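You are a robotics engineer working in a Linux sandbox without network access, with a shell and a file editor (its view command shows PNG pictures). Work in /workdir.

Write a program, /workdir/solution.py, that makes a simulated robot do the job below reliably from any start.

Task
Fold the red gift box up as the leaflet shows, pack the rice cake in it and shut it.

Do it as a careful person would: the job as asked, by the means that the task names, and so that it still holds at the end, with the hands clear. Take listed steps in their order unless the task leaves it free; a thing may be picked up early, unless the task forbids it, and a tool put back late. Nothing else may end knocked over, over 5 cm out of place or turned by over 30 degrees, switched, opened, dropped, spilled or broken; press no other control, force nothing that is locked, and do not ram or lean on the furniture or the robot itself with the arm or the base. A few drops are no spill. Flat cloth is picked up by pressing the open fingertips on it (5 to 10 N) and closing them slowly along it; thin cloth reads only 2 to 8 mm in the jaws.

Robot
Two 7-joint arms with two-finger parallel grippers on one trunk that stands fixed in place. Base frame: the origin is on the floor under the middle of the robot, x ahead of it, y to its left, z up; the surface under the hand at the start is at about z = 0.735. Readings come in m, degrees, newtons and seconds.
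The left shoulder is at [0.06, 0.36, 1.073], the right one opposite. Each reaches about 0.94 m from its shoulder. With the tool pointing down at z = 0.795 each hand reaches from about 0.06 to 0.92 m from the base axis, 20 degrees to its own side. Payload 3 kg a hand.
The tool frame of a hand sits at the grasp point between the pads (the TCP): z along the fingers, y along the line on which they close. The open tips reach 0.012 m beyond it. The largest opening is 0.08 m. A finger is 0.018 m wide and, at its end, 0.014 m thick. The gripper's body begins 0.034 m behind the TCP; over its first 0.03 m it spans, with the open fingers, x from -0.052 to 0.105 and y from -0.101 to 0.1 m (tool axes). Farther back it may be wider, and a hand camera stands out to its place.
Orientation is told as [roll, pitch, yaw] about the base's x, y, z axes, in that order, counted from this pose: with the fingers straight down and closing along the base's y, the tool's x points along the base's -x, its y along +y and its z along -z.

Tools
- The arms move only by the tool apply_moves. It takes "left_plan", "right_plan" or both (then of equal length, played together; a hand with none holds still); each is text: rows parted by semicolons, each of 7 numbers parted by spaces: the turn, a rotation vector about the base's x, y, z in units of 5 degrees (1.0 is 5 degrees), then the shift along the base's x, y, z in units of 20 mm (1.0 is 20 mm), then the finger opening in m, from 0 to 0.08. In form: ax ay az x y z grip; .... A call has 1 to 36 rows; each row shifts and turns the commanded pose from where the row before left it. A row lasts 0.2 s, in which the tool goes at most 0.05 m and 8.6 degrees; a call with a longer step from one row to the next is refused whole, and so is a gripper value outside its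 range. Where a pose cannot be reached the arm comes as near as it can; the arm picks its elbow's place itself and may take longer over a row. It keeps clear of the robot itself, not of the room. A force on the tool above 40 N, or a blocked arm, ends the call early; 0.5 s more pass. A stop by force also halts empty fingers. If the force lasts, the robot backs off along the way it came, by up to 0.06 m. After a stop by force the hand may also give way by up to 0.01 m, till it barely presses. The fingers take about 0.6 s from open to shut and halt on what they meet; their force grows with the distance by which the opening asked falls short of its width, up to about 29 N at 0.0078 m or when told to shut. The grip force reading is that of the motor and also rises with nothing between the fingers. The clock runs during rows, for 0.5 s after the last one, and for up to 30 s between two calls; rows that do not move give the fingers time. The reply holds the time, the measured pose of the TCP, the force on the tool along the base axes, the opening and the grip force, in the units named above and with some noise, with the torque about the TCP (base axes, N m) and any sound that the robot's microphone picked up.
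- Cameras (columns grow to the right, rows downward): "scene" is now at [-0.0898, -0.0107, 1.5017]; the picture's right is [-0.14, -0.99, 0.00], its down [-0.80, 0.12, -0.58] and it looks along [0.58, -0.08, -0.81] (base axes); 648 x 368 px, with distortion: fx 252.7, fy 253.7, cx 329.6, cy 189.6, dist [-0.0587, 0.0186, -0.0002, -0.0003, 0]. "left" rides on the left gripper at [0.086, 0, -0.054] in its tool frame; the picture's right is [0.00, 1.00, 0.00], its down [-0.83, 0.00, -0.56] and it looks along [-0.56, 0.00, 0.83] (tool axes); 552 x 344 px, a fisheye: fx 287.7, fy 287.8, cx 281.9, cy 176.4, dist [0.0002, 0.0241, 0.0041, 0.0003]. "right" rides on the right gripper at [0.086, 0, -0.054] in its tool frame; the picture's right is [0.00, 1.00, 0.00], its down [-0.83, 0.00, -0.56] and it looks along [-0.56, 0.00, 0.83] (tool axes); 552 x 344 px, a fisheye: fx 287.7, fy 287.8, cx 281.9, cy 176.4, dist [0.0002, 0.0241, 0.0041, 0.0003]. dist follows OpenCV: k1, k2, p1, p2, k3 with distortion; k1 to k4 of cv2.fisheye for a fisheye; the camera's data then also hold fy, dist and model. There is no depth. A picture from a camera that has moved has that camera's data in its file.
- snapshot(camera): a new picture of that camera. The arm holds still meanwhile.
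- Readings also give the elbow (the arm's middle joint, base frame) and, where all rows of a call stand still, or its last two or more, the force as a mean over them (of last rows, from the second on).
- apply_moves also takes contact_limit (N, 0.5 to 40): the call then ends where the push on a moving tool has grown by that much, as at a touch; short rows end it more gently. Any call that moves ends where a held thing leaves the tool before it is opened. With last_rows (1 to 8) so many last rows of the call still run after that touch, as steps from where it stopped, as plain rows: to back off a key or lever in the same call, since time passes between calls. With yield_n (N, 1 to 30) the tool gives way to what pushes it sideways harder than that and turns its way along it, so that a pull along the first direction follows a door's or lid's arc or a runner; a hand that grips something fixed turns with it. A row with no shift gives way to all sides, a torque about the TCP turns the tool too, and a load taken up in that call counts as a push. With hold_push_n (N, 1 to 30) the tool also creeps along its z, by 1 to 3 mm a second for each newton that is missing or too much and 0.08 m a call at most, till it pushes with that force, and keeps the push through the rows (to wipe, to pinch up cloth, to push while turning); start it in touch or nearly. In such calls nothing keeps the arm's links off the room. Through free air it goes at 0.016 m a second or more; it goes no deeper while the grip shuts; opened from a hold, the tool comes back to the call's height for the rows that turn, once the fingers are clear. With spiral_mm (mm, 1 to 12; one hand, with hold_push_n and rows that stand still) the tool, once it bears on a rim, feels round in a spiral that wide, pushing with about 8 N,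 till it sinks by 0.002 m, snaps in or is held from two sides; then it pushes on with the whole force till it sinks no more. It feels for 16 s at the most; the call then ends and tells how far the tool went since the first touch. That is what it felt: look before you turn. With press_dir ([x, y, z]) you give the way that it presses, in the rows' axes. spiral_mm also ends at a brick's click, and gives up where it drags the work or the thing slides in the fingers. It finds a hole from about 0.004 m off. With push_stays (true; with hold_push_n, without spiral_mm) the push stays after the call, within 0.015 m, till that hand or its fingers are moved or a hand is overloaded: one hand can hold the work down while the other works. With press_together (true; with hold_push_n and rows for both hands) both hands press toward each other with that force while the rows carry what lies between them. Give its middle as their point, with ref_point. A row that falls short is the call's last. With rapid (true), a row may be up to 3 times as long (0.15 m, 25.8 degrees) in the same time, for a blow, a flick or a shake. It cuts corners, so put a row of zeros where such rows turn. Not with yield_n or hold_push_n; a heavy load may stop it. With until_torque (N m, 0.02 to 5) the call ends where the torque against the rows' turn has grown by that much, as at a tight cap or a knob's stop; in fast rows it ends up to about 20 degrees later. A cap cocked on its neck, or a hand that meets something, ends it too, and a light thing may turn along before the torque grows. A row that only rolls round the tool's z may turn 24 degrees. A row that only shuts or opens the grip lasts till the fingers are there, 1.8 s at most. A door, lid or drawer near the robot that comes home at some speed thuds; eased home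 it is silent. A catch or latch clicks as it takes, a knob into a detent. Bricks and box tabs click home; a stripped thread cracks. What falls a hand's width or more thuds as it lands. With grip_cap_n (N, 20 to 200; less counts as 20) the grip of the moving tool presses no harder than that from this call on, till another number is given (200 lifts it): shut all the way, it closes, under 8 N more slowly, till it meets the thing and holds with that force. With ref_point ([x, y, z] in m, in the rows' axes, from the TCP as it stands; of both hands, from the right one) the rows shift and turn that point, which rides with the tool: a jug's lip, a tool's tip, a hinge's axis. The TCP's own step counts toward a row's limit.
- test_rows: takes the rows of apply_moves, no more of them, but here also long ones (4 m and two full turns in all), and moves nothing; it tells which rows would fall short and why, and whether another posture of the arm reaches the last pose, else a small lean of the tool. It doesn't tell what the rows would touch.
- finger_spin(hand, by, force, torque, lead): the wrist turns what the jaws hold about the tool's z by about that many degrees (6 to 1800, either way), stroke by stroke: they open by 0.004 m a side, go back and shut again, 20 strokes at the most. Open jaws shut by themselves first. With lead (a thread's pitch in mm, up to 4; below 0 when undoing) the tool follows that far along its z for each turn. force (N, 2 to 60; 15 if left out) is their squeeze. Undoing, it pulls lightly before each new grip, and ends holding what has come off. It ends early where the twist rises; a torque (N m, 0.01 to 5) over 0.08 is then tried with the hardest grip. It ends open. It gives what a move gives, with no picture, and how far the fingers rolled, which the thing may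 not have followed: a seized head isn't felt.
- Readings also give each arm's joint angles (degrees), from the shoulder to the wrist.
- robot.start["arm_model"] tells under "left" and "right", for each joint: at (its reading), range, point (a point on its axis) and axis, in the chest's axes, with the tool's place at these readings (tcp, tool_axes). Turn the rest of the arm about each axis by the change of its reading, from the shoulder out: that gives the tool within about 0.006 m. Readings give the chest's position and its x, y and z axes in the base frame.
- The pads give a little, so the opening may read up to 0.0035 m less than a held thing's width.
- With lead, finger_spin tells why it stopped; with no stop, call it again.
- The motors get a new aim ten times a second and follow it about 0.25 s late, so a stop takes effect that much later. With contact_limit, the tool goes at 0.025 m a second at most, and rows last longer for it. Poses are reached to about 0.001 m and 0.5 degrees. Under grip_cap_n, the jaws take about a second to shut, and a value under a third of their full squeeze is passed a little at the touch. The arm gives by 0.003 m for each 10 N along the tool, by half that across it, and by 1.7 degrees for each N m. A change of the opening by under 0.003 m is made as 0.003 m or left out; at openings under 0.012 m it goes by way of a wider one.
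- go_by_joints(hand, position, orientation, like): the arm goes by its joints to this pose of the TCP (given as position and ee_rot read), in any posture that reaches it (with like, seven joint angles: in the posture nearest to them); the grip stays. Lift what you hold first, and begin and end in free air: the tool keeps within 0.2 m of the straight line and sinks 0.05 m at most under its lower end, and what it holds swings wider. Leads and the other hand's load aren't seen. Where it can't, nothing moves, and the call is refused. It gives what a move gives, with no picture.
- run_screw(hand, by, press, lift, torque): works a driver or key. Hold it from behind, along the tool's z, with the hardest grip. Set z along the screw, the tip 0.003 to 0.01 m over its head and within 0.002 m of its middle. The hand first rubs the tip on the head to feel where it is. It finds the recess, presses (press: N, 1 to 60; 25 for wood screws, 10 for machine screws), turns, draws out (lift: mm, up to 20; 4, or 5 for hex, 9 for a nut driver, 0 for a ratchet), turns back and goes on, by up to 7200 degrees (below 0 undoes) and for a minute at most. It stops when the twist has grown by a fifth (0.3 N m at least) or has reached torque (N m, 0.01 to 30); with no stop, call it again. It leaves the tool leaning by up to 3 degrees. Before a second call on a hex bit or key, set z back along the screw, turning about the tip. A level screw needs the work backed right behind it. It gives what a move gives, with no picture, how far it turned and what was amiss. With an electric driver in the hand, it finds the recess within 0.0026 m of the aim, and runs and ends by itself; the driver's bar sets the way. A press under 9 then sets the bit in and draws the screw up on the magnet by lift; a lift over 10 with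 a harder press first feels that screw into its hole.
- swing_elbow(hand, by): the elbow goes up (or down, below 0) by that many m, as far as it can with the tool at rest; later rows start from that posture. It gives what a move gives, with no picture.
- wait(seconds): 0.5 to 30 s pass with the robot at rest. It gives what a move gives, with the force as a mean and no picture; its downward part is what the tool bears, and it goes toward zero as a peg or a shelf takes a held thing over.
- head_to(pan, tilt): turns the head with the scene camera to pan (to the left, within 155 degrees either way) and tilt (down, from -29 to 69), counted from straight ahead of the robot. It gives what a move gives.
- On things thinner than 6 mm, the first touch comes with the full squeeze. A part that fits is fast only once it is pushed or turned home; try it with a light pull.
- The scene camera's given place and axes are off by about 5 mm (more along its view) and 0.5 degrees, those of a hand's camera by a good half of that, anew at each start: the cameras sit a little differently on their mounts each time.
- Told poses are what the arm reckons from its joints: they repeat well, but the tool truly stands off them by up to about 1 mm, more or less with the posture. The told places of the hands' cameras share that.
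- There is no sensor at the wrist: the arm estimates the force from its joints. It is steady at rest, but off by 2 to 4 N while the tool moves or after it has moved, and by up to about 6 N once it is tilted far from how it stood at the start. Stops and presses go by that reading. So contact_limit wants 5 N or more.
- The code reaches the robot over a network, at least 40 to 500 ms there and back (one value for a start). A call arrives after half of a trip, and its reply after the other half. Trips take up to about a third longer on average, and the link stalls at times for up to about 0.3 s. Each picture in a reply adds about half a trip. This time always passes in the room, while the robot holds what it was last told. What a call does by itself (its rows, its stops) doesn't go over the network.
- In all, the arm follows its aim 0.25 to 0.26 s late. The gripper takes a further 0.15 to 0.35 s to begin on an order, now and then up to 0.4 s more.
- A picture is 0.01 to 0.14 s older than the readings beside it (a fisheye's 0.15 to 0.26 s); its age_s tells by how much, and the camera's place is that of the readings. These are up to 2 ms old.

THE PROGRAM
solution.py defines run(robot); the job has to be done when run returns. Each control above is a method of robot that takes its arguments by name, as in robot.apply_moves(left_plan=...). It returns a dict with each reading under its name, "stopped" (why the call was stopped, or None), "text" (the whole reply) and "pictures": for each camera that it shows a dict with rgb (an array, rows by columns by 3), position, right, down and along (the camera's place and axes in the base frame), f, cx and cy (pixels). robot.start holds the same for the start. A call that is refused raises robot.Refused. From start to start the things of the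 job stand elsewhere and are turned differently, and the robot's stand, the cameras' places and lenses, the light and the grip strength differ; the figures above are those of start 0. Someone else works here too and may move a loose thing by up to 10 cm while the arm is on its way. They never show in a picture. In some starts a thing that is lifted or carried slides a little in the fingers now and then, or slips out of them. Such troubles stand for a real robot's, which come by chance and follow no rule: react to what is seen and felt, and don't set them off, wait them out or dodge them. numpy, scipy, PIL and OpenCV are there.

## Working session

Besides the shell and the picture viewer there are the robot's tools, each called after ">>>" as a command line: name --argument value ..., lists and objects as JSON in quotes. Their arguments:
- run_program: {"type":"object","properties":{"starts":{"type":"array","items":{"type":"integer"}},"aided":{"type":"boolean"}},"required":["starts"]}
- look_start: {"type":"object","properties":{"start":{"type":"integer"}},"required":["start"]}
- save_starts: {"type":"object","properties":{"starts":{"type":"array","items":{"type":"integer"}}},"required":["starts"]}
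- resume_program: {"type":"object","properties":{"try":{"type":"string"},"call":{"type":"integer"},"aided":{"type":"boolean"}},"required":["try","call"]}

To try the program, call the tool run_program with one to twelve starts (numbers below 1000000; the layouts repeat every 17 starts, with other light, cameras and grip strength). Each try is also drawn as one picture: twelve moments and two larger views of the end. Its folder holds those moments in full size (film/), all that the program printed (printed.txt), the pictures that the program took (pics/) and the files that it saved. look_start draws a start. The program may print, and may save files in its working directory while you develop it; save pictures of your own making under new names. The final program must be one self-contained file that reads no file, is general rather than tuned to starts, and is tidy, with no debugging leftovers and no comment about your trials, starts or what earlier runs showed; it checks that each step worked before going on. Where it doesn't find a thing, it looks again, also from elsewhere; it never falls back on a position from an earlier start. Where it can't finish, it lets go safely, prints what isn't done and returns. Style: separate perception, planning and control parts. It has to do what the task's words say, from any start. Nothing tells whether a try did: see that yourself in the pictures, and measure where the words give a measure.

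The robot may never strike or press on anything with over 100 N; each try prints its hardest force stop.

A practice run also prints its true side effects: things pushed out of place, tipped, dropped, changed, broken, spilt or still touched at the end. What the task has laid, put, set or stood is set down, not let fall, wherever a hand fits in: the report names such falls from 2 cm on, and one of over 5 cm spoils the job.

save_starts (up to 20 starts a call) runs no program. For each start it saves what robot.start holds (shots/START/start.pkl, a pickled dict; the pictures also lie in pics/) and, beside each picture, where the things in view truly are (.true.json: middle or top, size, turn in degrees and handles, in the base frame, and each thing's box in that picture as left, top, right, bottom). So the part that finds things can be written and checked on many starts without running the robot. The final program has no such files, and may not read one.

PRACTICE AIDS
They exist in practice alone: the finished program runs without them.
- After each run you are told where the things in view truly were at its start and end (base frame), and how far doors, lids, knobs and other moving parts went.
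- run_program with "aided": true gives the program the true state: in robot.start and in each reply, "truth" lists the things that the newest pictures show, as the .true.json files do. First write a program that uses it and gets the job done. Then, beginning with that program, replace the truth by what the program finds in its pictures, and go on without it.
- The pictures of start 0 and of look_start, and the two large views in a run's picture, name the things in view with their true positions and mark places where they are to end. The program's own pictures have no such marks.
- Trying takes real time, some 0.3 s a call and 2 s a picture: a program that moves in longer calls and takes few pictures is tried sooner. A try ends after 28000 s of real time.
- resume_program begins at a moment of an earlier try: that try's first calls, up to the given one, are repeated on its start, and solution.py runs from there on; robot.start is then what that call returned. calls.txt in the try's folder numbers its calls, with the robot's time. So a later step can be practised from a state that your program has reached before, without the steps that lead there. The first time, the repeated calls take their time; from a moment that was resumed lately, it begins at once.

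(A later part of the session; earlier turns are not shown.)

>>> run_program --starts '[1,3,5,8,10,16]' --aided true

```text
start 1: the program ran to its end; ended at 260 s after 131 calls; force stops 1, the hardest at 40 N; side effects: gift board is still touched; picture: runs/035_start1/film.png
truly, at the start (base frame, m): red gift box middle [0.425, -0.085, 0.745], turned -91.0 degrees; rice cake middle [0.563, 0.227, 0.761], turned 50.0 degrees; red gift box inside top [0.429, -0.085, 0.747], turned -91.0 degrees; red gift box right lid wing middle [0.574, -0.195, 0.745], turned to 0.0 degrees (shut 90.0, open 0.0); red gift box right back ear middle [0.499, -0.201, 0.745], turned to 0.0 degrees (shut 90.0, open 0.0); red gift box right wall top middle [0.424, -0.246, 0.745], turned to -0.0 degrees (shut 90.0, open 0.0); red gift box right inner wall middle [0.423, -0.278, 0.745], turned to -0.0 degrees (shut 90.0, open 0.0); red gift box right outer wall middle [0.424, -0.213, 0.745], turned to 0.0 degrees (shut 90.0, open 0.0); red gift box lid middle [0.576, -0.086, 0.745], turned to -0.0 degrees (shut 90.0, open 0.0); gift box leaflet middle [0.789, -0.089, 0.877], turned -91.0 degrees; red gift box back wall middle [0.501, -0.086, 0.745], turned to -0.0 degrees (shut 90.0, open 0.0); gift box work board middle [0.61, -0.087, 0.739], turned -91.0 degrees; red gift box tuck flap middle [0.646, -0.087, 0.745], turned to -0.0 degrees (shut 90.0, open 0.0); red gift box right front ear middle [0.35, -0.199, 0.745], turned to -0.0 degrees (shut 90.0, open 0.0); red gift box left inner wall middle [0.427, 0.108, 0.745], turned to -0.0 degrees (shut 90.0, open 0.0); red gift box left lid wing middle [0.576, 0.022, 0.745], turned to 0.0 degrees (shut 90.0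, open 0.0)
truly, at the end (base frame, m): red gift box middle [0.44, -0.065, 0.745], turned -99.0 degrees; rice cake middle [0.441, -0.065, 0.767], turned 80.0 degrees; red gift box inside top [0.444, -0.066, 0.747], turned -99.0 degrees; red gift box right lid wing middle [0.544, -0.19, 0.806], turned to 0.0 degrees (shut 90.0, open 0.0); red gift box tuck flap middle [0.629, -0.093, 0.822], turned to -0.8 degrees (shut 90.0, open 0.0); red gift box lid middle [0.561, -0.083, 0.806], turned to -43.2 degrees (shut 90.0, open 0.0); red gift box right back ear middle [0.47, -0.173, 0.779], turned to 70.0 degrees (shut 90.0, open 0.0); gift box work board middle [0.61, -0.087, 0.739], turned -91.0 degrees; red gift box left wall top middle [0.46, 0.07, 0.793], turned to 51.3 degrees (shut 90.0, open 0.0); red gift box right inner wall middle [0.422, -0.182, 0.802], turned to 64.7 degrees (shut 90.0, open 0.0); red gift box left inner wall middle [0.456, 0.042, 0.803], turned to 66.8 degrees (shut 90.0, open 0.0); red gift box back wall middle [0.502, -0.074, 0.77], turned to 57.1 degrees (shut 90.0, open 0.0); red gift box right wall top middle [0.419, -0.208, 0.786], turned to 49.8 degrees (shut 90.0, open 0.0); red gift box right outer wall middle [0.422, -0.185, 0.764], turned to 39.2 degrees (shut 90.0, open 0.0); red gift box left outer wall middle [0.457, 0.052, 0.768], turned to 48.3 degrees (shut 90.0, open 0.0); red gift box left front ear middle [0.411, 0.043, 0.779], turned to 67.5 degrees (shut 90.0, open 0.0)
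truly, parts that move: red gift box right lid wing turns from 90 (shut) to 0 (open) degrees: 0 at the start, -0.3 to 0.1 on the way, 0 at the end; red gift box right back ear turns from 90 (shut) to 0 (open) degrees: 0 at the start, -0.1 to 90.1 on the way, 70 at the end; red gift box right wall top turns from 90 (shut) to 0 (open) degrees: -0 at the start, -0 to 92.3 on the way, 49.8 at the end; red gift box right inner wall turns from 90 (shut) to 0 (open) degrees: -0 at the start, -0 to 111.5 on the way, 64.7 at the end; red gift box right outer wall turns from 90 (shut) to 0 (open) degrees: 0 at the start, 0 to 90.4 on the way, 39.2 at the end; red gift box lid turns from 90 (shut) to 0 (open) degrees: -0 at the start, -90.8 to 3.9 on the way, -43.2 at the end; red gift box back wall turns from 90 (shut) to 0 (open) degrees: -0 at the start, -0 to 97.1 on the way, 57.1 at the end; red gift box tuck flap turns from 90 (shut) to 0 (open) degrees: -0 at the start, -1.7 to 2.1 on the way, -0.8 at the end

start 3: the program ran to its end; ended at 334 s after 182 calls; force stops 0; side effects: none; picture: runs/035_start3/film.png
truly, at the start (base frame, m): red gift box middle [0.409, -0.23, 0.745], turned -88.0 degrees; rice cake middle [0.55, 0.029, 0.765], turned -34.0 degrees; red gift box inside top [0.413, -0.23, 0.747], turned -88.0 degrees; red gift box left lid wing middle [0.556, -0.117, 0.745], turned to 0.0 degrees (shut 90.0, open 0.0); red gift box left back ear middle [0.48, -0.113, 0.745], turned to 0.0 degrees (shut 90.0, open 0.0); red gift box left inner wall middle [0.404, -0.037, 0.745], turned to -0.0 degrees (shut 90.0, open 0.0); red gift box right wall top middle [0.414, -0.391, 0.745], turned to -0.0 degrees (shut 90.0, open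 0.0); red gift box left wall top middle [0.405, -0.069, 0.745], turned to -0.0 degrees (shut 90.0, open 0.0); red gift box right inner wall middle [0.415, -0.423, 0.745], turned to -0.0 degrees (shut 90.0, open 0.0); red gift box right outer wall middle [0.413, -0.358, 0.745], turned to 0.0 degrees (shut 90.0, open 0.0); red gift box right back ear middle [0.487, -0.343, 0.745], turned to 0.0 degrees (shut 90.0, open 0.0); red gift box left outer wall middle [0.405, -0.102, 0.745], turned to 0.0 degrees (shut 90.0, open 0.0); red gift box right front ear middle [0.338, -0.347, 0.745], turned to -0.0 degrees (shut 90.0, open 0.0); red gift box right lid wing middle [0.562, -0.334, 0.745], turned to 0.0 degrees (shut 90.0, open 0.0); red gift box back wall middle [0.485, -0.228, 0.745], turned to -0.0 degrees (shut 90.0, open 0.0); red gift box front wall middle [0.333, -0.232, 0.745], turned to 0.0 degrees (shut 90.0, open 0.0)
truly, at the end (base frame, m): red gift box left wall top middle [0.455, -0.168, 0.805], turned to 82.3 degrees (shut 90.0, open 0.0); red gift box right wall top middle [0.446, -0.358, 0.805], turned to 82.5 degrees (shut 90.0, open 0.0); red gift box left outer wall middle [0.455, -0.164, 0.775], turned to 89.6 degrees (shut 90.0, open 0.0); red gift box left inner wall middle [0.455, -0.172, 0.777], turned to 96.9 degrees (shut 90.0, open 0.0); red gift box right outer wall middle [0.446, -0.361, 0.775], turned to 89.6 degrees (shut 90.0, open 0.0); red gift box right inner wall middle [0.447, -0.354, 0.777], turned to 96.7 degrees (shut 90.0, open 0.0); red gift box lid middle [0.452, -0.263, 0.803], turned to 91.5 degrees (shut 90.0, open 0.0); red gift box front wall middle [0.404, -0.261, 0.775], turned to 89.4 degrees (shut 90.0, open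 0.0); gift box work board middle [0.594, -0.225, 0.739], turned -88.0 degrees; gift box leaflet middle [0.773, -0.219, 0.877], turned -88.0 degrees
truly, parts that move: red gift box left lid wing turns from 90 (shut) to 0 (open) degrees: 0 at the start, 0 to 115 on the way, 89 at the end; red gift box left back ear turns from 90 (shut) to 0 (open) degrees: 0 at the start, 0 to 90.9 on the way, 89.4 at the end; red gift box left inner wall turns from 90 (shut) to 0 (open) degrees: -0 at the start, -0 to 107.9 on the way, 96.9 at the end; red gift box right wall top turns from 90 (shut) to 0 (open) degrees: -0 at the start, -0 to 91.9 on the way, 82.5 at the end; red gift box left wall top turns from 90 (shut) to 0 (open) degrees: -0 at the start, -0.3 to 98 on the way, 82.3 at the end; red gift box right inner wall turns from 90 (shut) to 0 (open) degrees: -0 at the start, -0 to 108.2 on the way, 96.7 at the end; red gift box right outer wall turns from 90 (shut) to 0 (open) degrees: 0 at the start, 0 to 90.4 on the way, 89.6 at the end; red gift box right back ear turns from 90 (shut) to 0 (open) degrees: 0 at the start, -0.1 to 90 on the way, 89.4 at the end

start 5: the program ran to its end; ended at 297 s after 160 calls; force stops 1, the hardest at 54 N; side effects: gift box lid is still touched; picture: runs/035_start5/film.png
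truly, at the start (base frame, m): red gift box middle [0.464, -0.135, 0.745], turned -88.0 degrees; rice cake middle [0.605, 0.141, 0.765], turned 11.0 degrees; red gift box inside top [0.468, -0.135, 0.747], turned -88.0 degrees; red gift box left inner wall middle [0.457, 0.058, 0.745], turned to -0.0 degrees (shut 90.0, open 0.0); red gift box right inner wall middle [0.472, -0.328, 0.745], turned to -0.0 degrees (shut 90.0, open 0.0); red gift box right wall top middle [0.471, -0.296, 0.745], turned to -0.0 degrees (shut 90.0, open 0.0); red gift box right outer wall middle [0.469, -0.263, 0.745], turned to 0.0 degrees (shut 90.0, open 0.0); red gift box left wall top middle [0.458, 0.026, 0.745], turned to -0.0 degrees (shut 90.0, open 0.0); red gift box right front ear middle [0.394, -0.253, 0.745], turned to -0.0 degrees (shut 90.0, open 0.0); red gift box left back ear middle [0.534, -0.017, 0.745], turned to 0.0 degrees (shut 90.0, open 0.0); red gift box right back ear middle [0.543, -0.247, 0.745], turned to 0.0 degrees (shut 90.0, open 0.0); red gift box left lid wing middle [0.61, -0.021, 0.745], turned to 0.0 degrees (shut 90.0, open 0.0); red gift box left outer wall middle [0.459, -0.007, 0.745], turned to 0.0 degrees (shut 90.0, open 0.0); red gift box right lid wing middle [0.618, -0.237, 0.745], turned to 0.0 degrees (shut 90.0, open 0.0); red gift box front wall middle [0.389, -0.138, 0.745], turned to 0.0 degrees (shut 90.0, open 0.0); red gift box left front ear middle [0.385, -0.023, 0.745], turned to -0.0 degrees (shut 90.0, open 0.0)
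truly, at the end (base frame, m): red gift box middle [0.416, -0.179, 0.746], turned -89.0 degrees; rice cake middle [0.561, 0.211, 0.755], turned 18.0 degrees; red gift box inside top [0.42, -0.178, 0.748], turned -89.0 degrees; red gift box left lid wing middle [0.438, -0.086, 0.843], turned to 77.1 degrees (shut 90.0, open 0.0); red gift box right lid wing middle [0.46, -0.286, 0.847], turned to 7.4 degrees (shut 90.0, open 0.0); red gift box left wall top middle [0.415, -0.083, 0.807], turned to 70.0 degrees (shut 90.0, open 0.0); red gift box lid middle [0.46, -0.178, 0.848], turned to 19.9 degrees (shut 90.0, open 0.0); red gift box left inner wall middle [0.414, -0.087, 0.779], turned to 108.2 degrees (shut 90.0, open 0.0); red gift box tuck flap middle [0.425, -0.178, 0.898], turned to 62.7 degrees (shut 90.0, open 0.0); red gift box left outer wall middle [0.414, -0.08, 0.776], turned to 89.7 degrees (shut 90.0, open 0.0); red gift box right back ear middle [0.449, -0.28, 0.776], turned to 68.7 degrees (shut 90.0, open 0.0); red gift box back wall middle [0.466, -0.177, 0.775], turned to 83.6 degrees (shut 90.0, open 0.0); red gift box left front ear middle [0.37, -0.084, 0.781], turned to 89.2 degrees (shut 90.0, open 0.0); red gift box right front ear middle [0.373, -0.281, 0.781], turned to 69.7 degrees (shut 90.0, open 0.0); red gift box right outer wall middle [0.418, -0.304, 0.759], turned to 25.8 degrees (shut 90.0, open 0.0); red gift box right wall top middle [0.419, -0.332, 0.775], turned to 21.3 degrees (shut 90.0, open 0.0)
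truly, parts that move: red gift box left inner wall turns from 90 (shut) to 0 (open) degrees: -0 at the start, -0 to 108.7 on the way, 108.2 at the end; red gift box right inner wall turns from 90 (shut) to 0 (open) degrees: -0 at the start, -0.2 to 1.4 on the way, -0.2 at the end; red gift box right wall top turns from 90 (shut) to 0 (open) degrees: -0 at the start, -0 to 24.5 on the way, 21.3 at the end; red gift box right outer wall turns from 90 (shut) to 0 (open) degrees: 0 at the start, 0 to 44.6 on the way, 25.8 at the end; red gift box left wall top turns from 90 (shut) to 0 (open) degrees: -0 at the start, -0.3 to 90.5 on the way, 70 at the end; red gift box right front ear turns from 90 (shut) to 0 (open) degrees: -0 at the start, -0 to 90.2 on the way, 69.7 at the end; red gift box left back ear turns from 90 (shut) to 0 (open) degrees: 0 at the start, 0 to 90.5 on the way, 89.4 at the end; red gift box right back ear turns from 90 (shut) to 0 (open) degrees: 0 at the start, -0.3 to 69.1 on the way, 68.7 at the end

start 8: the program ran to its end; ended at 146 s after 65 calls; force stops 1, the hardest at 40 N; side effects: gift box left inner is still touched; picture: runs/035_start8/film.png
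truly, at the start (base frame, m): red gift box middle [0.432, -0.186, 0.745], turned -93.0 degrees; rice cake middle [0.484, 0.213, 0.756], turned 18.0 degrees; red gift box inside top [0.436, -0.186, 0.747], turned -93.0 degrees; red gift box right wall top middle [0.423, -0.346, 0.745], turned to -0.0 degrees (shut 90.0, open 0.0); red gift box right outer wall middle [0.424, -0.313, 0.745], turned to 0.0 degrees (shut 90.0, open 0.0); red gift box right inner wall middle [0.421, -0.378, 0.745], turned to -0.0 degrees (shut 90.0, open 0.0); red gift box right back ear middle [0.5, -0.305, 0.745], turned to 0.0 degrees (shut 90.0, open 0.0); red gift box right front ear middle [0.351, -0.296, 0.745], turned to -0.0 degrees (shut 90.0, open 0.0); red gift box right lid wing middle [0.575, -0.303, 0.745], turned to 0.0 degrees (shut 90.0, open 0.0); red gift box back wall middle [0.508, -0.19, 0.745], turned to -0.0 degrees (shut 90.0, open 0.0); red gift box front wall middle [0.357, -0.181, 0.745], turned to 0.0 degrees (shut 90.0, open 0.0); red gift box lid middle [0.582, -0.195, 0.745], turned to -0.0 degrees (shut 90.0, open 0.0); red gift box left lid wing middle [0.588, -0.087, 0.745], turned to 0.0 degrees (shut 90.0, open 0.0); gift box work board middle [0.617, -0.197, 0.739], turned -93.0 degrees; red gift box left inner wall middle [0.444, 0.007, 0.745], turned to -0.0 degrees (shut 90.0, open 0.0); red gift box left back ear middle [0.513, -0.075, 0.745], turned to 0.0 degrees (shut 90.0, open 0.0)
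truly, at the end (base frame, m): red gift box middle [0.471, -0.204, 0.746], turned -97.0 degrees; rice cake middle [0.484, 0.213, 0.756], turned 18.0 degrees; red gift box left front ear middle [0.451, -0.106, 0.776], turned to 89.1 degrees (shut 90.0, open 0.0); red gift box front wall middle [0.42, -0.198, 0.774], turned to 81.5 degrees (shut 90.0, open 0.0); red gift box right inner wall middle [0.449, -0.384, 0.79], turned to 1.0 degrees (shut 90.0, open 0.0); red gift box left inner wall middle [0.478, -0.14, 0.803], turned to 6.2 degrees (shut 90.0, open 0.0); red gift box left outer wall middle [0.482, -0.105, 0.775], turned to 88.7 degrees (shut 90.0, open 0.0); red gift box left wall top middle [0.482, -0.108, 0.805], turned to 88.2 degrees (shut 90.0, open 0.0); red gift box right wall top middle [0.453, -0.356, 0.774], turned to 0.9 degrees (shut 90.0, open 0.0); red gift box left back ear middle [0.512, -0.113, 0.776], turned to 89.1 degrees (shut 90.0, open 0.0); red gift box right outer wall middle [0.456, -0.328, 0.759], turned to 27.3 degrees (shut 90.0, open 0.0); red gift box back wall middle [0.521, -0.21, 0.775], turned to 81.6 degrees (shut 90.0, open 0.0); red gift box right front ear middle [0.427, -0.301, 0.776], turned to 71.1 degrees (shut 90.0, open 0.0); red gift box left lid wing middle [0.545, -0.103, 0.848], turned to 0.0 degrees (shut 90.0, open 0.0); red gift box right back ear middle [0.491, -0.309, 0.776], turned to 68.5 degrees (shut 90.0, open 0.0); red gift box lid middle [0.532, -0.211, 0.849], turned to -0.6 degrees (shut 90.0, open 0.0)
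truly, parts that move: red gift box right wall top turns from 90 (shut) to 0 (open) degrees: -0 at the start, -0 to 1.4 on the way, 0.9 at the end; red gift box right outer wall turns from 90 (shut) to 0 (open) degrees: 0 at the start, 0 to 45 on the way, 27.3 at the end; red gift box right inner wall turns from 90 (shut) to 0 (open) degrees: -0 at the start, -0 to 1.4 on the way, 1 at the end; red gift box right back ear turns from 90 (shut) to 0 (open) degrees: 0 at the start, -0.1 to 69.7 on the way, 68.5 at the end; red gift box right front ear turns from 90 (shut) to 0 (open) degrees: -0 at the start, -0 to 71.1 on the way, 71.1 at the end; red gift box right lid wing turns from 90 (shut) to 0 (open) degrees: 0 at the start, -1 to 0.6 on the way, -0.1 at the end; red gift box back wall turns from 90 (shut) to 0 (open) degrees: -0 at the start, -0 to 97.3 on the way, 81.6 at the end; red gift box front wall turns from 90 (shut) to 0 (open) degrees: 0 at the start, -0.8 to 86.4 on the way, 81.5 at the end

start 10: the program ran to its end; ended at 402 s after 183 calls; force stops 1, the hardest at 49 N; side effects: gift box lid is still touched; gift box flap is still touched; gift box right roll is still touched; picture: runs/035_start10/film.png
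truly, at the start (base frame, m): red gift box middle [0.385, -0.126, 0.745], turned -89.0 degrees; rice cake middle [0.511, 0.109, 0.765], turned -166.0 degrees; red gift box inside top [0.389, -0.126, 0.747], turned -89.0 degrees; red gift box right back ear middle [0.462, -0.239, 0.745], turned to 0.0 degrees (shut 90.0, open 0.0); red gift box right lid wing middle [0.538, -0.23, 0.745], turned to 0.0 degrees (shut 90.0, open 0.0); red gift box right wall top middle [0.389, -0.287, 0.745], turned to -0.0 degrees (shut 90.0, open 0.0); red gift box right outer wall middle [0.388, -0.254, 0.745], turned to 0.0 degrees (shut 90.0, open 0.0); red gift box right inner wall middle [0.39, -0.319, 0.745], turned to -0.0 degrees (shut 90.0, open 0.0); red gift box back wall middle [0.461, -0.124, 0.745], turned to -0.0 degrees (shut 90.0, open 0.0); red gift box lid middle [0.535, -0.122, 0.745], turned to -0.0 degrees (shut 90.0, open 0.0); gift box work board middle [0.57, -0.121, 0.739], turned -89.0 degrees; red gift box right front ear middle [0.313, -0.243, 0.745], turned to -0.0 degrees (shut 90.0, open 0.0); red gift box tuck flap middle [0.606, -0.12, 0.745], turned to -0.0 degrees (shut 90.0, open 0.0); gift box leaflet middle [0.748, -0.117, 0.877], turned -89.0 degrees; red gift box front wall middle [0.309, -0.128, 0.745], turned to 0.0 degrees (shut 90.0, open 0.0); red gift box left lid wing middle [0.532, -0.014, 0.745], turned to 0.0 degrees (shut 90.0, open 0.0)
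truly, at the end (base frame, m): red gift box middle [0.406, -0.136, 0.745], turned -98.0 degrees; rice cake middle [0.41, -0.14, 0.767], turned -87.0 degrees; red gift box tuck flap middle [0.354, -0.129, 0.85], turned to 44.4 degrees (shut 90.0, open 0.0); red gift box right wall top middle [0.393, -0.23, 0.804], turned to 93.0 degrees (shut 90.0, open 0.0); red gift box right lid wing middle [0.393, -0.223, 0.812], turned to 88.8 degrees (shut 90.0, open 0.0); red gift box right outer wall middle [0.393, -0.234, 0.775], turned to 90.3 degrees (shut 90.0, open 0.0); red gift box lid middle [0.416, -0.138, 0.829], turned to 57.3 degrees (shut 90.0, open 0.0); red gift box front wall middle [0.36, -0.13, 0.775], turned to 89.5 degrees (shut 90.0, open 0.0); red gift box back wall middle [0.453, -0.143, 0.775], turned to 88.8 degrees (shut 90.0, open 0.0); red gift box left wall top middle [0.419, -0.042, 0.804], turned to 93.9 degrees (shut 90.0, open 0.0); red gift box left front ear middle [0.392, -0.039, 0.774], turned to 89.4 degrees (shut 90.0, open 0.0); red gift box left lid wing middle [0.431, -0.031, 0.829], turned to -0.7 degrees (shut 90.0, open 0.0); red gift box left inner wall middle [0.418, -0.046, 0.775], turned to 85.4 degrees (shut 90.0, open 0.0); red gift box left outer wall middle [0.419, -0.039, 0.775], turned to 89.5 degrees (shut 90.0, open 0.0); gift box work board middle [0.57, -0.121, 0.739], turned -88.0 degrees; gift box leaflet middle [0.749, -0.117, 0.877], turned -88.0 degrees
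truly, parts that move: red gift box right back ear turns from 90 (shut) to 0 (open) degrees: 0 at the start, 0 to 90.1 on the way, 89.4 at the end; red gift box right lid wing turns from 90 (shut) to 0 (open) degrees: 0 at the start, -1.8 to 143.7 on the way, 88.8 at the end; red gift box right wall top turns from 90 (shut) to 0 (open) degrees: -0 at the start, -0 to 94.3 on the way, 93 at the end; red gift box right outer wall turns from 90 (shut) to 0 (open) degrees: 0 at the start, 0 to 90.4 on the way, 90.3 at the end; red gift box right inner wall turns from 90 (shut) to 0 (open) degrees: -0 at the start, -0 to 103.1 on the way, 86.3 at the end; red gift box back wall turns from 90 (shut) to 0 (open) degrees: -0 at the start, -0 to 90.9 on the way, 88.8 at the end; red gift box lid turns from 90 (shut) to 0 (open) degrees: -0 at the start, -99.4 to 67.8 on the way, 57.3 at the end; red gift box right front ear turns from 90 (shut) to 0 (open) degrees: -0 at the start, -0 to 90.1 on the way, 89.6 at the end

start 16: the program ran to its end; ended at 155 s after 78 calls; force stops 1, the hardest at 40 N; side effects: gift box right side is still touched; gift box right inner is still touched; gift box left inner is still touched; picture: runs/035_start16/film.png
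truly, at the start (base frame, m): red gift box middle [0.476, -0.072, 0.745], turned -87.0 degrees; rice cake middle [0.621, 0.244, 0.761], turned -33.0 degrees; red gift box inside top [0.48, -0.071, 0.747], turned -87.0 degrees; red gift box right wall top middle [0.484, -0.232, 0.745], turned to -0.0 degrees (shut 90.0, open 0.0); red gift box right inner wall middle [0.485, -0.264, 0.745], turned to -0.0 degrees (shut 90.0, open 0.0); red gift box right outer wall middle [0.482, -0.199, 0.745], turned to -0.0 degrees (shut 90.0, open 0.0); red gift box right front ear middle [0.407, -0.19, 0.745], turned to -0.0 degrees (shut 90.0, open 0.0); red gift box right back ear middle [0.556, -0.183, 0.745], turned to 0.0 degrees (shut 90.0, open 0.0); red gift box left inner wall middle [0.467, 0.121, 0.745], turned to -0.0 degrees (shut 90.0, open 0.0); red gift box right lid wing middle [0.631, -0.173, 0.745], turned to 0.0 degrees (shut 90.0, open 0.0); red gift box front wall middle [0.4, -0.075, 0.745], turned to 0.0 degrees (shut 90.0, open 0.0); red gift box back wall middle [0.552, -0.068, 0.745], turned to -0.0 degrees (shut 90.0, open 0.0); red gift box left wall top middle [0.469, 0.089, 0.745], turned to -0.0 degrees (shut 90.0, open 0.0); red gift box left back ear middle [0.545, 0.047, 0.745], turned to 0.0 degrees (shut 90.0, open 0.0); red gift box left outer wall middle [0.47, 0.056, 0.745], turned to -0.0 degrees (shut 90.0, open 0.0); red gift box lid middle [0.626, -0.064, 0.745], turned to -0.0 degrees (shut 90.0, open 0.0)
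truly, at the end (base frame, m): red gift box middle [0.481, -0.104, 0.746], turned -92.0 degrees; rice cake middle [0.621, 0.244, 0.761], turned -33.0 degrees; red gift box inside top [0.485, -0.104, 0.747], turned -92.0 degrees; red gift box right front ear middle [0.448, -0.198, 0.775], turned to 89.4 degrees (shut 90.0, open 0.0); red gift box right outer wall middle [0.477, -0.203, 0.775], turned to 89.9 degrees (shut 90.0, open 0.0); red gift box right inner wall middle [0.477, -0.196, 0.778], turned to 108.5 degrees (shut 90.0, open 0.0); red gift box right wall top middle [0.477, -0.199, 0.806], turned to 71.6 degrees (shut 90.0, open 0.0); red gift box left front ear middle [0.455, -0.008, 0.775], turned to 88.8 degrees (shut 90.0, open 0.0); red gift box left outer wall middle [0.484, -0.004, 0.775], turned to 86.7 degrees (shut 90.0, open 0.0); red gift box front wall middle [0.432, -0.102, 0.775], turned to 85.3 degrees (shut 90.0, open 0.0); red gift box left inner wall middle [0.483, -0.038, 0.805], turned to 5.4 degrees (shut 90.0, open 0.0); red gift box left wall top middle [0.484, -0.006, 0.805], turned to 88.2 degrees (shut 90.0, open 0.0); red gift box left back ear middle [0.515, -0.01, 0.776], turned to 88.6 degrees (shut 90.0, open 0.0); red gift box back wall middle [0.532, -0.106, 0.775], turned to 80.6 degrees (shut 90.0, open 0.0); red gift box lid middle [0.544, -0.107, 0.848], turned to -0.6 degrees (shut 90.0, open 0.0); red gift box left lid wing middle [0.548, 0.002, 0.848], turned to 0.0 degrees (shut 90.0, open 0.0)
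truly, parts that move: red gift box right wall top turns from 90 (shut) to 0 (open) degrees: -0 at the start, -0 to 91.5 on the way, 71.6 at the end; red gift box right inner wall turns from 90 (shut) to 0 (open) degrees: -0 at the start, -0 to 111.1 on the way, 108.5 at the end; red gift box right outer wall turns from 90 (shut) to 0 (open) degrees: -0 at the start, -0 to 90.4 on the way, 89.9 at the end; red gift box right front ear turns from 90 (shut) to 0 (open) degrees: -0 at the start, -0 to 90.1 on the way, 89.4 at the end; red gift box right back ear turns from 90 (shut) to 0 (open) degrees: 0 at the start, -0.1 to 90.1 on the way, 89.5 at the end; red gift box left inner wall turns from 90 (shut) to 0 (open) degrees: -0 at the start, -0 to 10.9 on the way, 5.4 at the end; red gift box right lid wing turns from 90 (shut) to 0 (open) degrees: 0 at the start, -0.2 to 0.4 on the way, -0.2 at the end; red gift box front wall turns from 90 (shut) to 0 (open) degrees: 0 at the start, -0.9 to 85.6 on the way, 85.3 at the end
```

```bash
cd /workdir; sed -n '/swing_lid/,$p' runs/035_start3/out.txt | sed 's/ HOP//g' | cut -c1-150
```

```text
53 swing_lid.0 t=119 d[-5.  1.] y0 t1 | F=57 B=80 Lid=4 rbe=71 | l[-2.  1. -3.] g44 r[-0.  2. -0.] g3 
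58 bar_side.7 t=128 d[14. -1.] y-2 t0 | F=84 B=88 Lid=-1 lfe=90 lbe=90 lo=90 lt=90 rbe=70 ro=16 | l[-5.  9. 15.] g0 r[ 4. -1. -3.] g3 
61 let_go_lid.1 t=131 d[ 0. -1.] y0 t0 | F=84 B=86 | l[-4.  5. 14.] g0 r[-1.  3. -1.] g40 
63 roll_side.4 t=139 d[1. 1.] y0 t0 | F=83 B=83 rfe=89 rbe=89 ro=88 rt=92 ri=54 | l[-3.  2. 12.] g0 r[-0.  1.  0.] g48 
66 seat_side.0 t=141 d[ 1. -2.] y0 t0 | F=83 B=83 ri=72 | l[-2. -1. 12.] g0 r[-2.  7. -2.] g25 
67 seat_side.1 t=142 d[ 1. -4.] y0 t0 | F=83 B=83 lo=88 lt=92 ro=90 rt=70 ri=108 | l[-2. -0. 12.] g0 r[ 0. -5.  2.] g11 
68 seat_side.2 t=144 d[ 1. -4.] y0 t0 | F=83 B=83 | l[-2. -0. 12.] g0 r[ 1. -2.  7.] g11 
69 latch_side.0 t=146 d[ 1. -4.] y0 t0 | F=83 B=83 rt=72 | l[-2.  0. 12.] g0 r[ 1. -4.  5.] g9 
70 latch_side.1 t=146 d[ 1. -4.] y0 t0 | F=83 B=83 | l[-2.  0. 12.] g0 r[-3. -5. 12.] g9 
71 latch_side.2 t=148 d[ 1. -3.] y0 t0 | F=83 B=83 | l[-2.  0. 12.] g0 r[ 0.  0. -3.] g14 
72 latch_side.3 t=149 d[ 1. -3.] y0 t0 | F=83 B=83 ri=106 | l[-2.  0. 12.] g0 r[ 0.  0. -3.] g14 
73 latch_side.0 t=150 d[ 1. -3.] y0 t0 | F=86 B=84 rt=82 ri=98 | l[-3.  1. 12.] g0 r[-1. -2. -0.] g9 heard: click
74 latch_side.1 t=151 d[ 1. -3.] y0 t0 | F=87 B=87 | l[-2.  1. 12.] g0 r[-3. -3. 18.] g9 
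75 latch_side.2 t=152 d[ 1. -3.] y0 t0 | F=87 B=87 | l[-2.  1. 13.] g0 r[ 1.  1. -2.] g14 
76 latch_side.3 t=153 d[ 1. -3.] y0 t0 | F=87 B=87 | l[-2.  1. 13.] g0 r[ 1.  1. -2.] g14 
77 clamp_side.1 t=155 d[ 1. -2.] y0 t0 | F=87 B=88 | l[-1.  1. 13.] g0 r[ 0.  1. -1.] g9 
78 leave_side.2 t=159 d[ 1. -2.] y0 t0 | F=88 B=88 ri=97 | l[-1.  1. 12.] g0 r[ 0.  2. -1.] g40 
80 take_lid.2 t=166 d[0. 0.] y0 t0 | F=88 B=88 | l[-2.  1. 13.] g0 r[-1. -0. -0.] g3 
81 lift_bar.1 t=168 d[ 0. -1.] y0 t0 | F=88 B=88 lfe=83 lo=47 lt=54 | l[-1. -0. -1.] g0 r[-1.  3. -1.] g3 
84 roll_side.4 t=176 d[1. 1.] y0 t0 | F=88 B=88 lfe=89 lo=88 lt=98 li=44 | l[ 1. -0. -0.] g48 r[-1.  2. -1.] g3 
87 seat_side.0 t=178 d[-0.  3.] y-1 t1 | F=88 B=88 li=64 | l[ 1. -5. -2.] g24 r[-3.  5. -2.] g3 
89 seat_side.1 t=181 d[ 2. -1.] y-1 t0 | F=88 B=88 lt=70 li=108 | l[-2.  1. -2.] g11 r[ 0. -1. -0.] g3 
90 seat_side.2 t=183 d[ 2. -1.] y-1 t0 | F=88 B=88 | l[-2. -1.  4.] g11 r[-0. -0. -0.] g3 
91 latch_side.0 t=184 d[ 2. -1.] y-1 t0 | F=88 B=88 lt=73 | l[-1. -1.  5.] g9 r[ 0.  1. -1.] g3 
92 latch_side.1 t=185 d[ 2. -1.] y-1 t0 | F=88 B=88 | l[-3.  1. 10.] g9 r[ 1.  1. -1.] g3 
93 latch_side.2 t=186 d[ 1. -1.] y0 t0 | F=88 B=88 lt=76 li=103 | l[-1. -1. -1.] g14 r[-0.  2. -0.] g3 
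94 latch_side.3 t=187 d[ 1. -1.] y0 t0 | F=88 B=88 | l[-1. -1. -1.] g14 r[ 0.  2. -1.] g3 
95 latch_side.0 t=189 d[ 1. -1.] y0 t0 | F=89 B=88 lt=82 li=98 | l[-1.  0.  4.] g9 r[-2.  4. -2.] g3 heard: click
96 latch_side.1 t=190 d[ 1. -1.] y0 t0 | F=89 B=88 | l[-3.  1. 10.] g9 r[-2.  4. -2.] g3 
97 latch_side.2 t=191 d[ 1. -1.] y0 t0 | F=89 B=88 | l[-1.  0.  0.] g14 r[-3.  2. -2.] g3 
98 latch_side.3 t=192 d[ 1. -1.] y0 t0 | F=89 B=88 | l[-1.  0. -0.] g14 r[-3.  2. -2.] g3 
99 clamp_side.1 t=193 d[1. 0.] y0 t0 | F=89 B=88 | l[ 0. -1. -0.] g9 r[-2.  3. -1.] g3 
103 let_go_lid.1 t=196 d[0. 0.] y0 t0 | F=89 B=89 | l[ 0.  0. -1.] g9 r[-1.  3. -1.] g40 
106 push_lid_back.3 t=204 d[-0.  1.] y0 t0 | F=89 B=87 Lid=-102 T=-2 | l[-1.  1. -2.] g9 r[-0.  0.  0.] g0
107 push_lid_back.5 t=209 d[0. 0.] y0 t0 | F=89 B=89 Lid=-54 | l[-2.  1. -2.] g9 r[-1.  0. -0.] g40 
108 leave_side.2 t=213 d[0. 0.] y0 t0 | F=89 B=89 | l[-1. -1. -0.] g40 r[-1.  3. -1.] g40 
111 take_cake.5 t=219 d[-298.  -82.] y-58 t0 | F=89 B=89 | l[ 0. -0. -4.] g36 r[ 2.  2. -3.] g40 
113 lay_cake.2 t=224 d[0. 0.] y0 t0 | F=89 B=89 | l[-1. -0. -4.] g36 r[-2.  1. -1.] g40 
114 lay_cake.3 t=225 d[-1.  1.] y0 t0 | F=88 B=88 | l[-1. -1. -2.] g47 r[-1.  1. -2.] g40 
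115 lay_cake.4 t=226 d[-0.  1.] y0 t0 | F=89 B=89 | l[-1.  0. -2.] g48 r[-0. -0. -2.] g40 
116 park.0 t=228 d[-0.  1.] y0 t0 | F=89 B=89 | l[-2.  1. -2.] g40 r[-2.  2.  0.] g40 
120 take_open_lid.2 t=237 d[0. 0.] y0 t0 | F=89 B=89 | l[-2.  1. -2.] g40 r[-3.  3. -2.] g3 
121 set_lid.0 t=239 d[1. 0.] y0 t0 | F=89 B=91 Lid=25 | l[-2.  0. -3.] g40 r[-3.  3. -3.] g3 
122 set_lid.1 t=241 d[1. 0.] y0 t0 | F=89 B=91 Lid=2 | l[-3. -0. -2.] g40 r[-2.  2.  0.] g3 
125 fold_wing.5 t=248 d[1. 0.] y0 t0 | F=89 B=90 lw=75 | l[-3. -1. -1.] g60 r[-3. -0. -1.] g3 
126 fold_tuck.3 t=254 d[-3. -2.] y2 t0 | F=89 B=90 T=130 rw=3 | l[-4. -0.  4.] g76 r[-0.  4. -1.] g3 
127 fold_tuck.4 t=256 d[ 0. -1.] y0 t0 | F=89 B=90 T=66 rw=0 | l[-3. -1. -2.] g76 r[-1. -0.  0.] g3 
132 take_side_wall.2 t=264 d[-0.  1.] y0 t0 | F=89 B=90 lo=90 | l[2. 1. 3.] g10 r[-1. -1. -1.] g3
133 let_go_lid.1 t=265 d[-1. -0.] y0 t0 | F=89 B=90 | l[1. 1. 1.] g10 r[-2.  2. -1.] g40 
137 fold_wing.3 t=275 d[-0.  1.] y0 t0 | F=89 B=90 rw=143 | l[1. 1. 1.] g10 r[-2. -0.  1.] g60 
138 fold_wing.5 t=277 d[-1. -0.] y0 t0 | F=89 B=90 Lid=-3 rw=73 | l[1. 0. 1.] g10 r[-2.  1. -2.] g60 
141 park.0 t=279 d[0. 0.] y0 t0 | F=89 B=90 | l[ 1. -1.  1.] g10 r[-2.  2. -1.] g40 
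142 leave_side.2 t=283 d[0. 0.] y0 t0 | F=89 B=90 | l[-2. -1. -2.] g39 r[ 1.  2. -1.] g40 
147 take_wings.2 t=291 d[0. 0.] y0 t0 | F=89 B=90 Lid=2 lw=113 rw=104 | l[-3.  1. -2.] g36 r[-0. -1. -2.] g35
148 wings_in.0 t=294 d[-4.  1.] y-1 t0 | F=89 B=91 Lid=29 | l[-1.  1. -2.] g35 r[ 0.  0. -0.] g35 
150 wings_in.0 t=296 d[-4.  1.] y-1 t0 | F=89 B=91 Lid=55 lw=115 | l[-1.  2.  1.] g35 r[1. 0. 2.] g35 
151 crease_lid.0 t=298 d[-5. -0.] y-1 t0 | F=90 B=91 Lid=82 T=63 lw=89 rw=89 | l[-1.  0.  3.] g35 r[0. 1. 4.] g35 
152 crease_lid.1 t=299 d[-5. -0.] y-1 t0 | F=90 B=91 Lid=34 lw=87 rw=87 | l[-2.  1. -2.] g35 r[-1.  1. -2.] g35 
153 crease_lid.2 t=300 d[-5. -0.] y-1 t0 | F=90 B=91 | l[-1. -1. -2.] g35 r[ 0.  0. -2.] g35 
157 hold_wall_top.2 t=306 d[3. 1.] y2 t0 | F=90 B=90 Lid=41 | l[-2.  0. -3.] g35 r[-0.  4. 16.] g40 
162 take_ridge.1 t=313 d[3. 1.] y2 t0 | F=90 B=90 | l[-2.  1. -1.] g56 r[-1.  4. 16.] g40
163 take_ridge.2 t=317 d[3. 1.] y2 t0 | F=90 B=90 Lid=57 T=115 | l[-5. -0. -1.] g56 r[ 0.  4. 15.] g40 
166 lower_lid.0 t=318 d[3. 1.] y1 t0 | F=90 B=90 | l[-3. -1. -0.] g45 r[ 0.  4. 15.] g40 
167 lower_lid.1 t=319 d[3. 1.] y1 t0 | F=90 B=91 Lid=66 T=124 | l[ 1. -1.  0.] g32 r[-0.  4. 16.] g40 
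168 lower_lid.2 t=320 d[3. 1.] y2 t0 | F=90 B=91 Lid=71 T=122 | l[-0.  3.  3.] g32 r[-0.  4. 15.] g40 
171 tuck_in.0 t=324 d[3. 1.] y2 t0 | F=89 B=91 Lid=85 T=94 lw=89 rw=89 | l[-1. -0.  4.] g31 r[0. 2. 2.] g40 
172 press_lid.0 t=325 d[5. 1.] y1 t0 | F=89 B=91 Lid=88 T=91 | l[-7. -0.  1.] g31 r[0. 1. 1.] g40 
173 press_lid.2 t=327 d[6. 1.] y0 t0 | F=89 B=91 Lid=92 T=88 | l[-6.  0.  4.] g30 r[0. 1. 1.] g40 
174 press_lid.4 t=329 d[6. 1.] y0 t0 | F=89 B=91 | l[-1. -0. -3.] g31 r[-0.  1.  1.] g40 
178 park.0 t=331 d[6. 1.] y0 t0 | F=89 B=91 | l[-2. -0. -3.] g31 r[-0.  2. -1.] g40 
179 park.0 t=334 d[6. 1.] y0 t0 | F=89 B=91 | l[-3.  0. -2.] g40 r[0. 1. 0.] g40 
```

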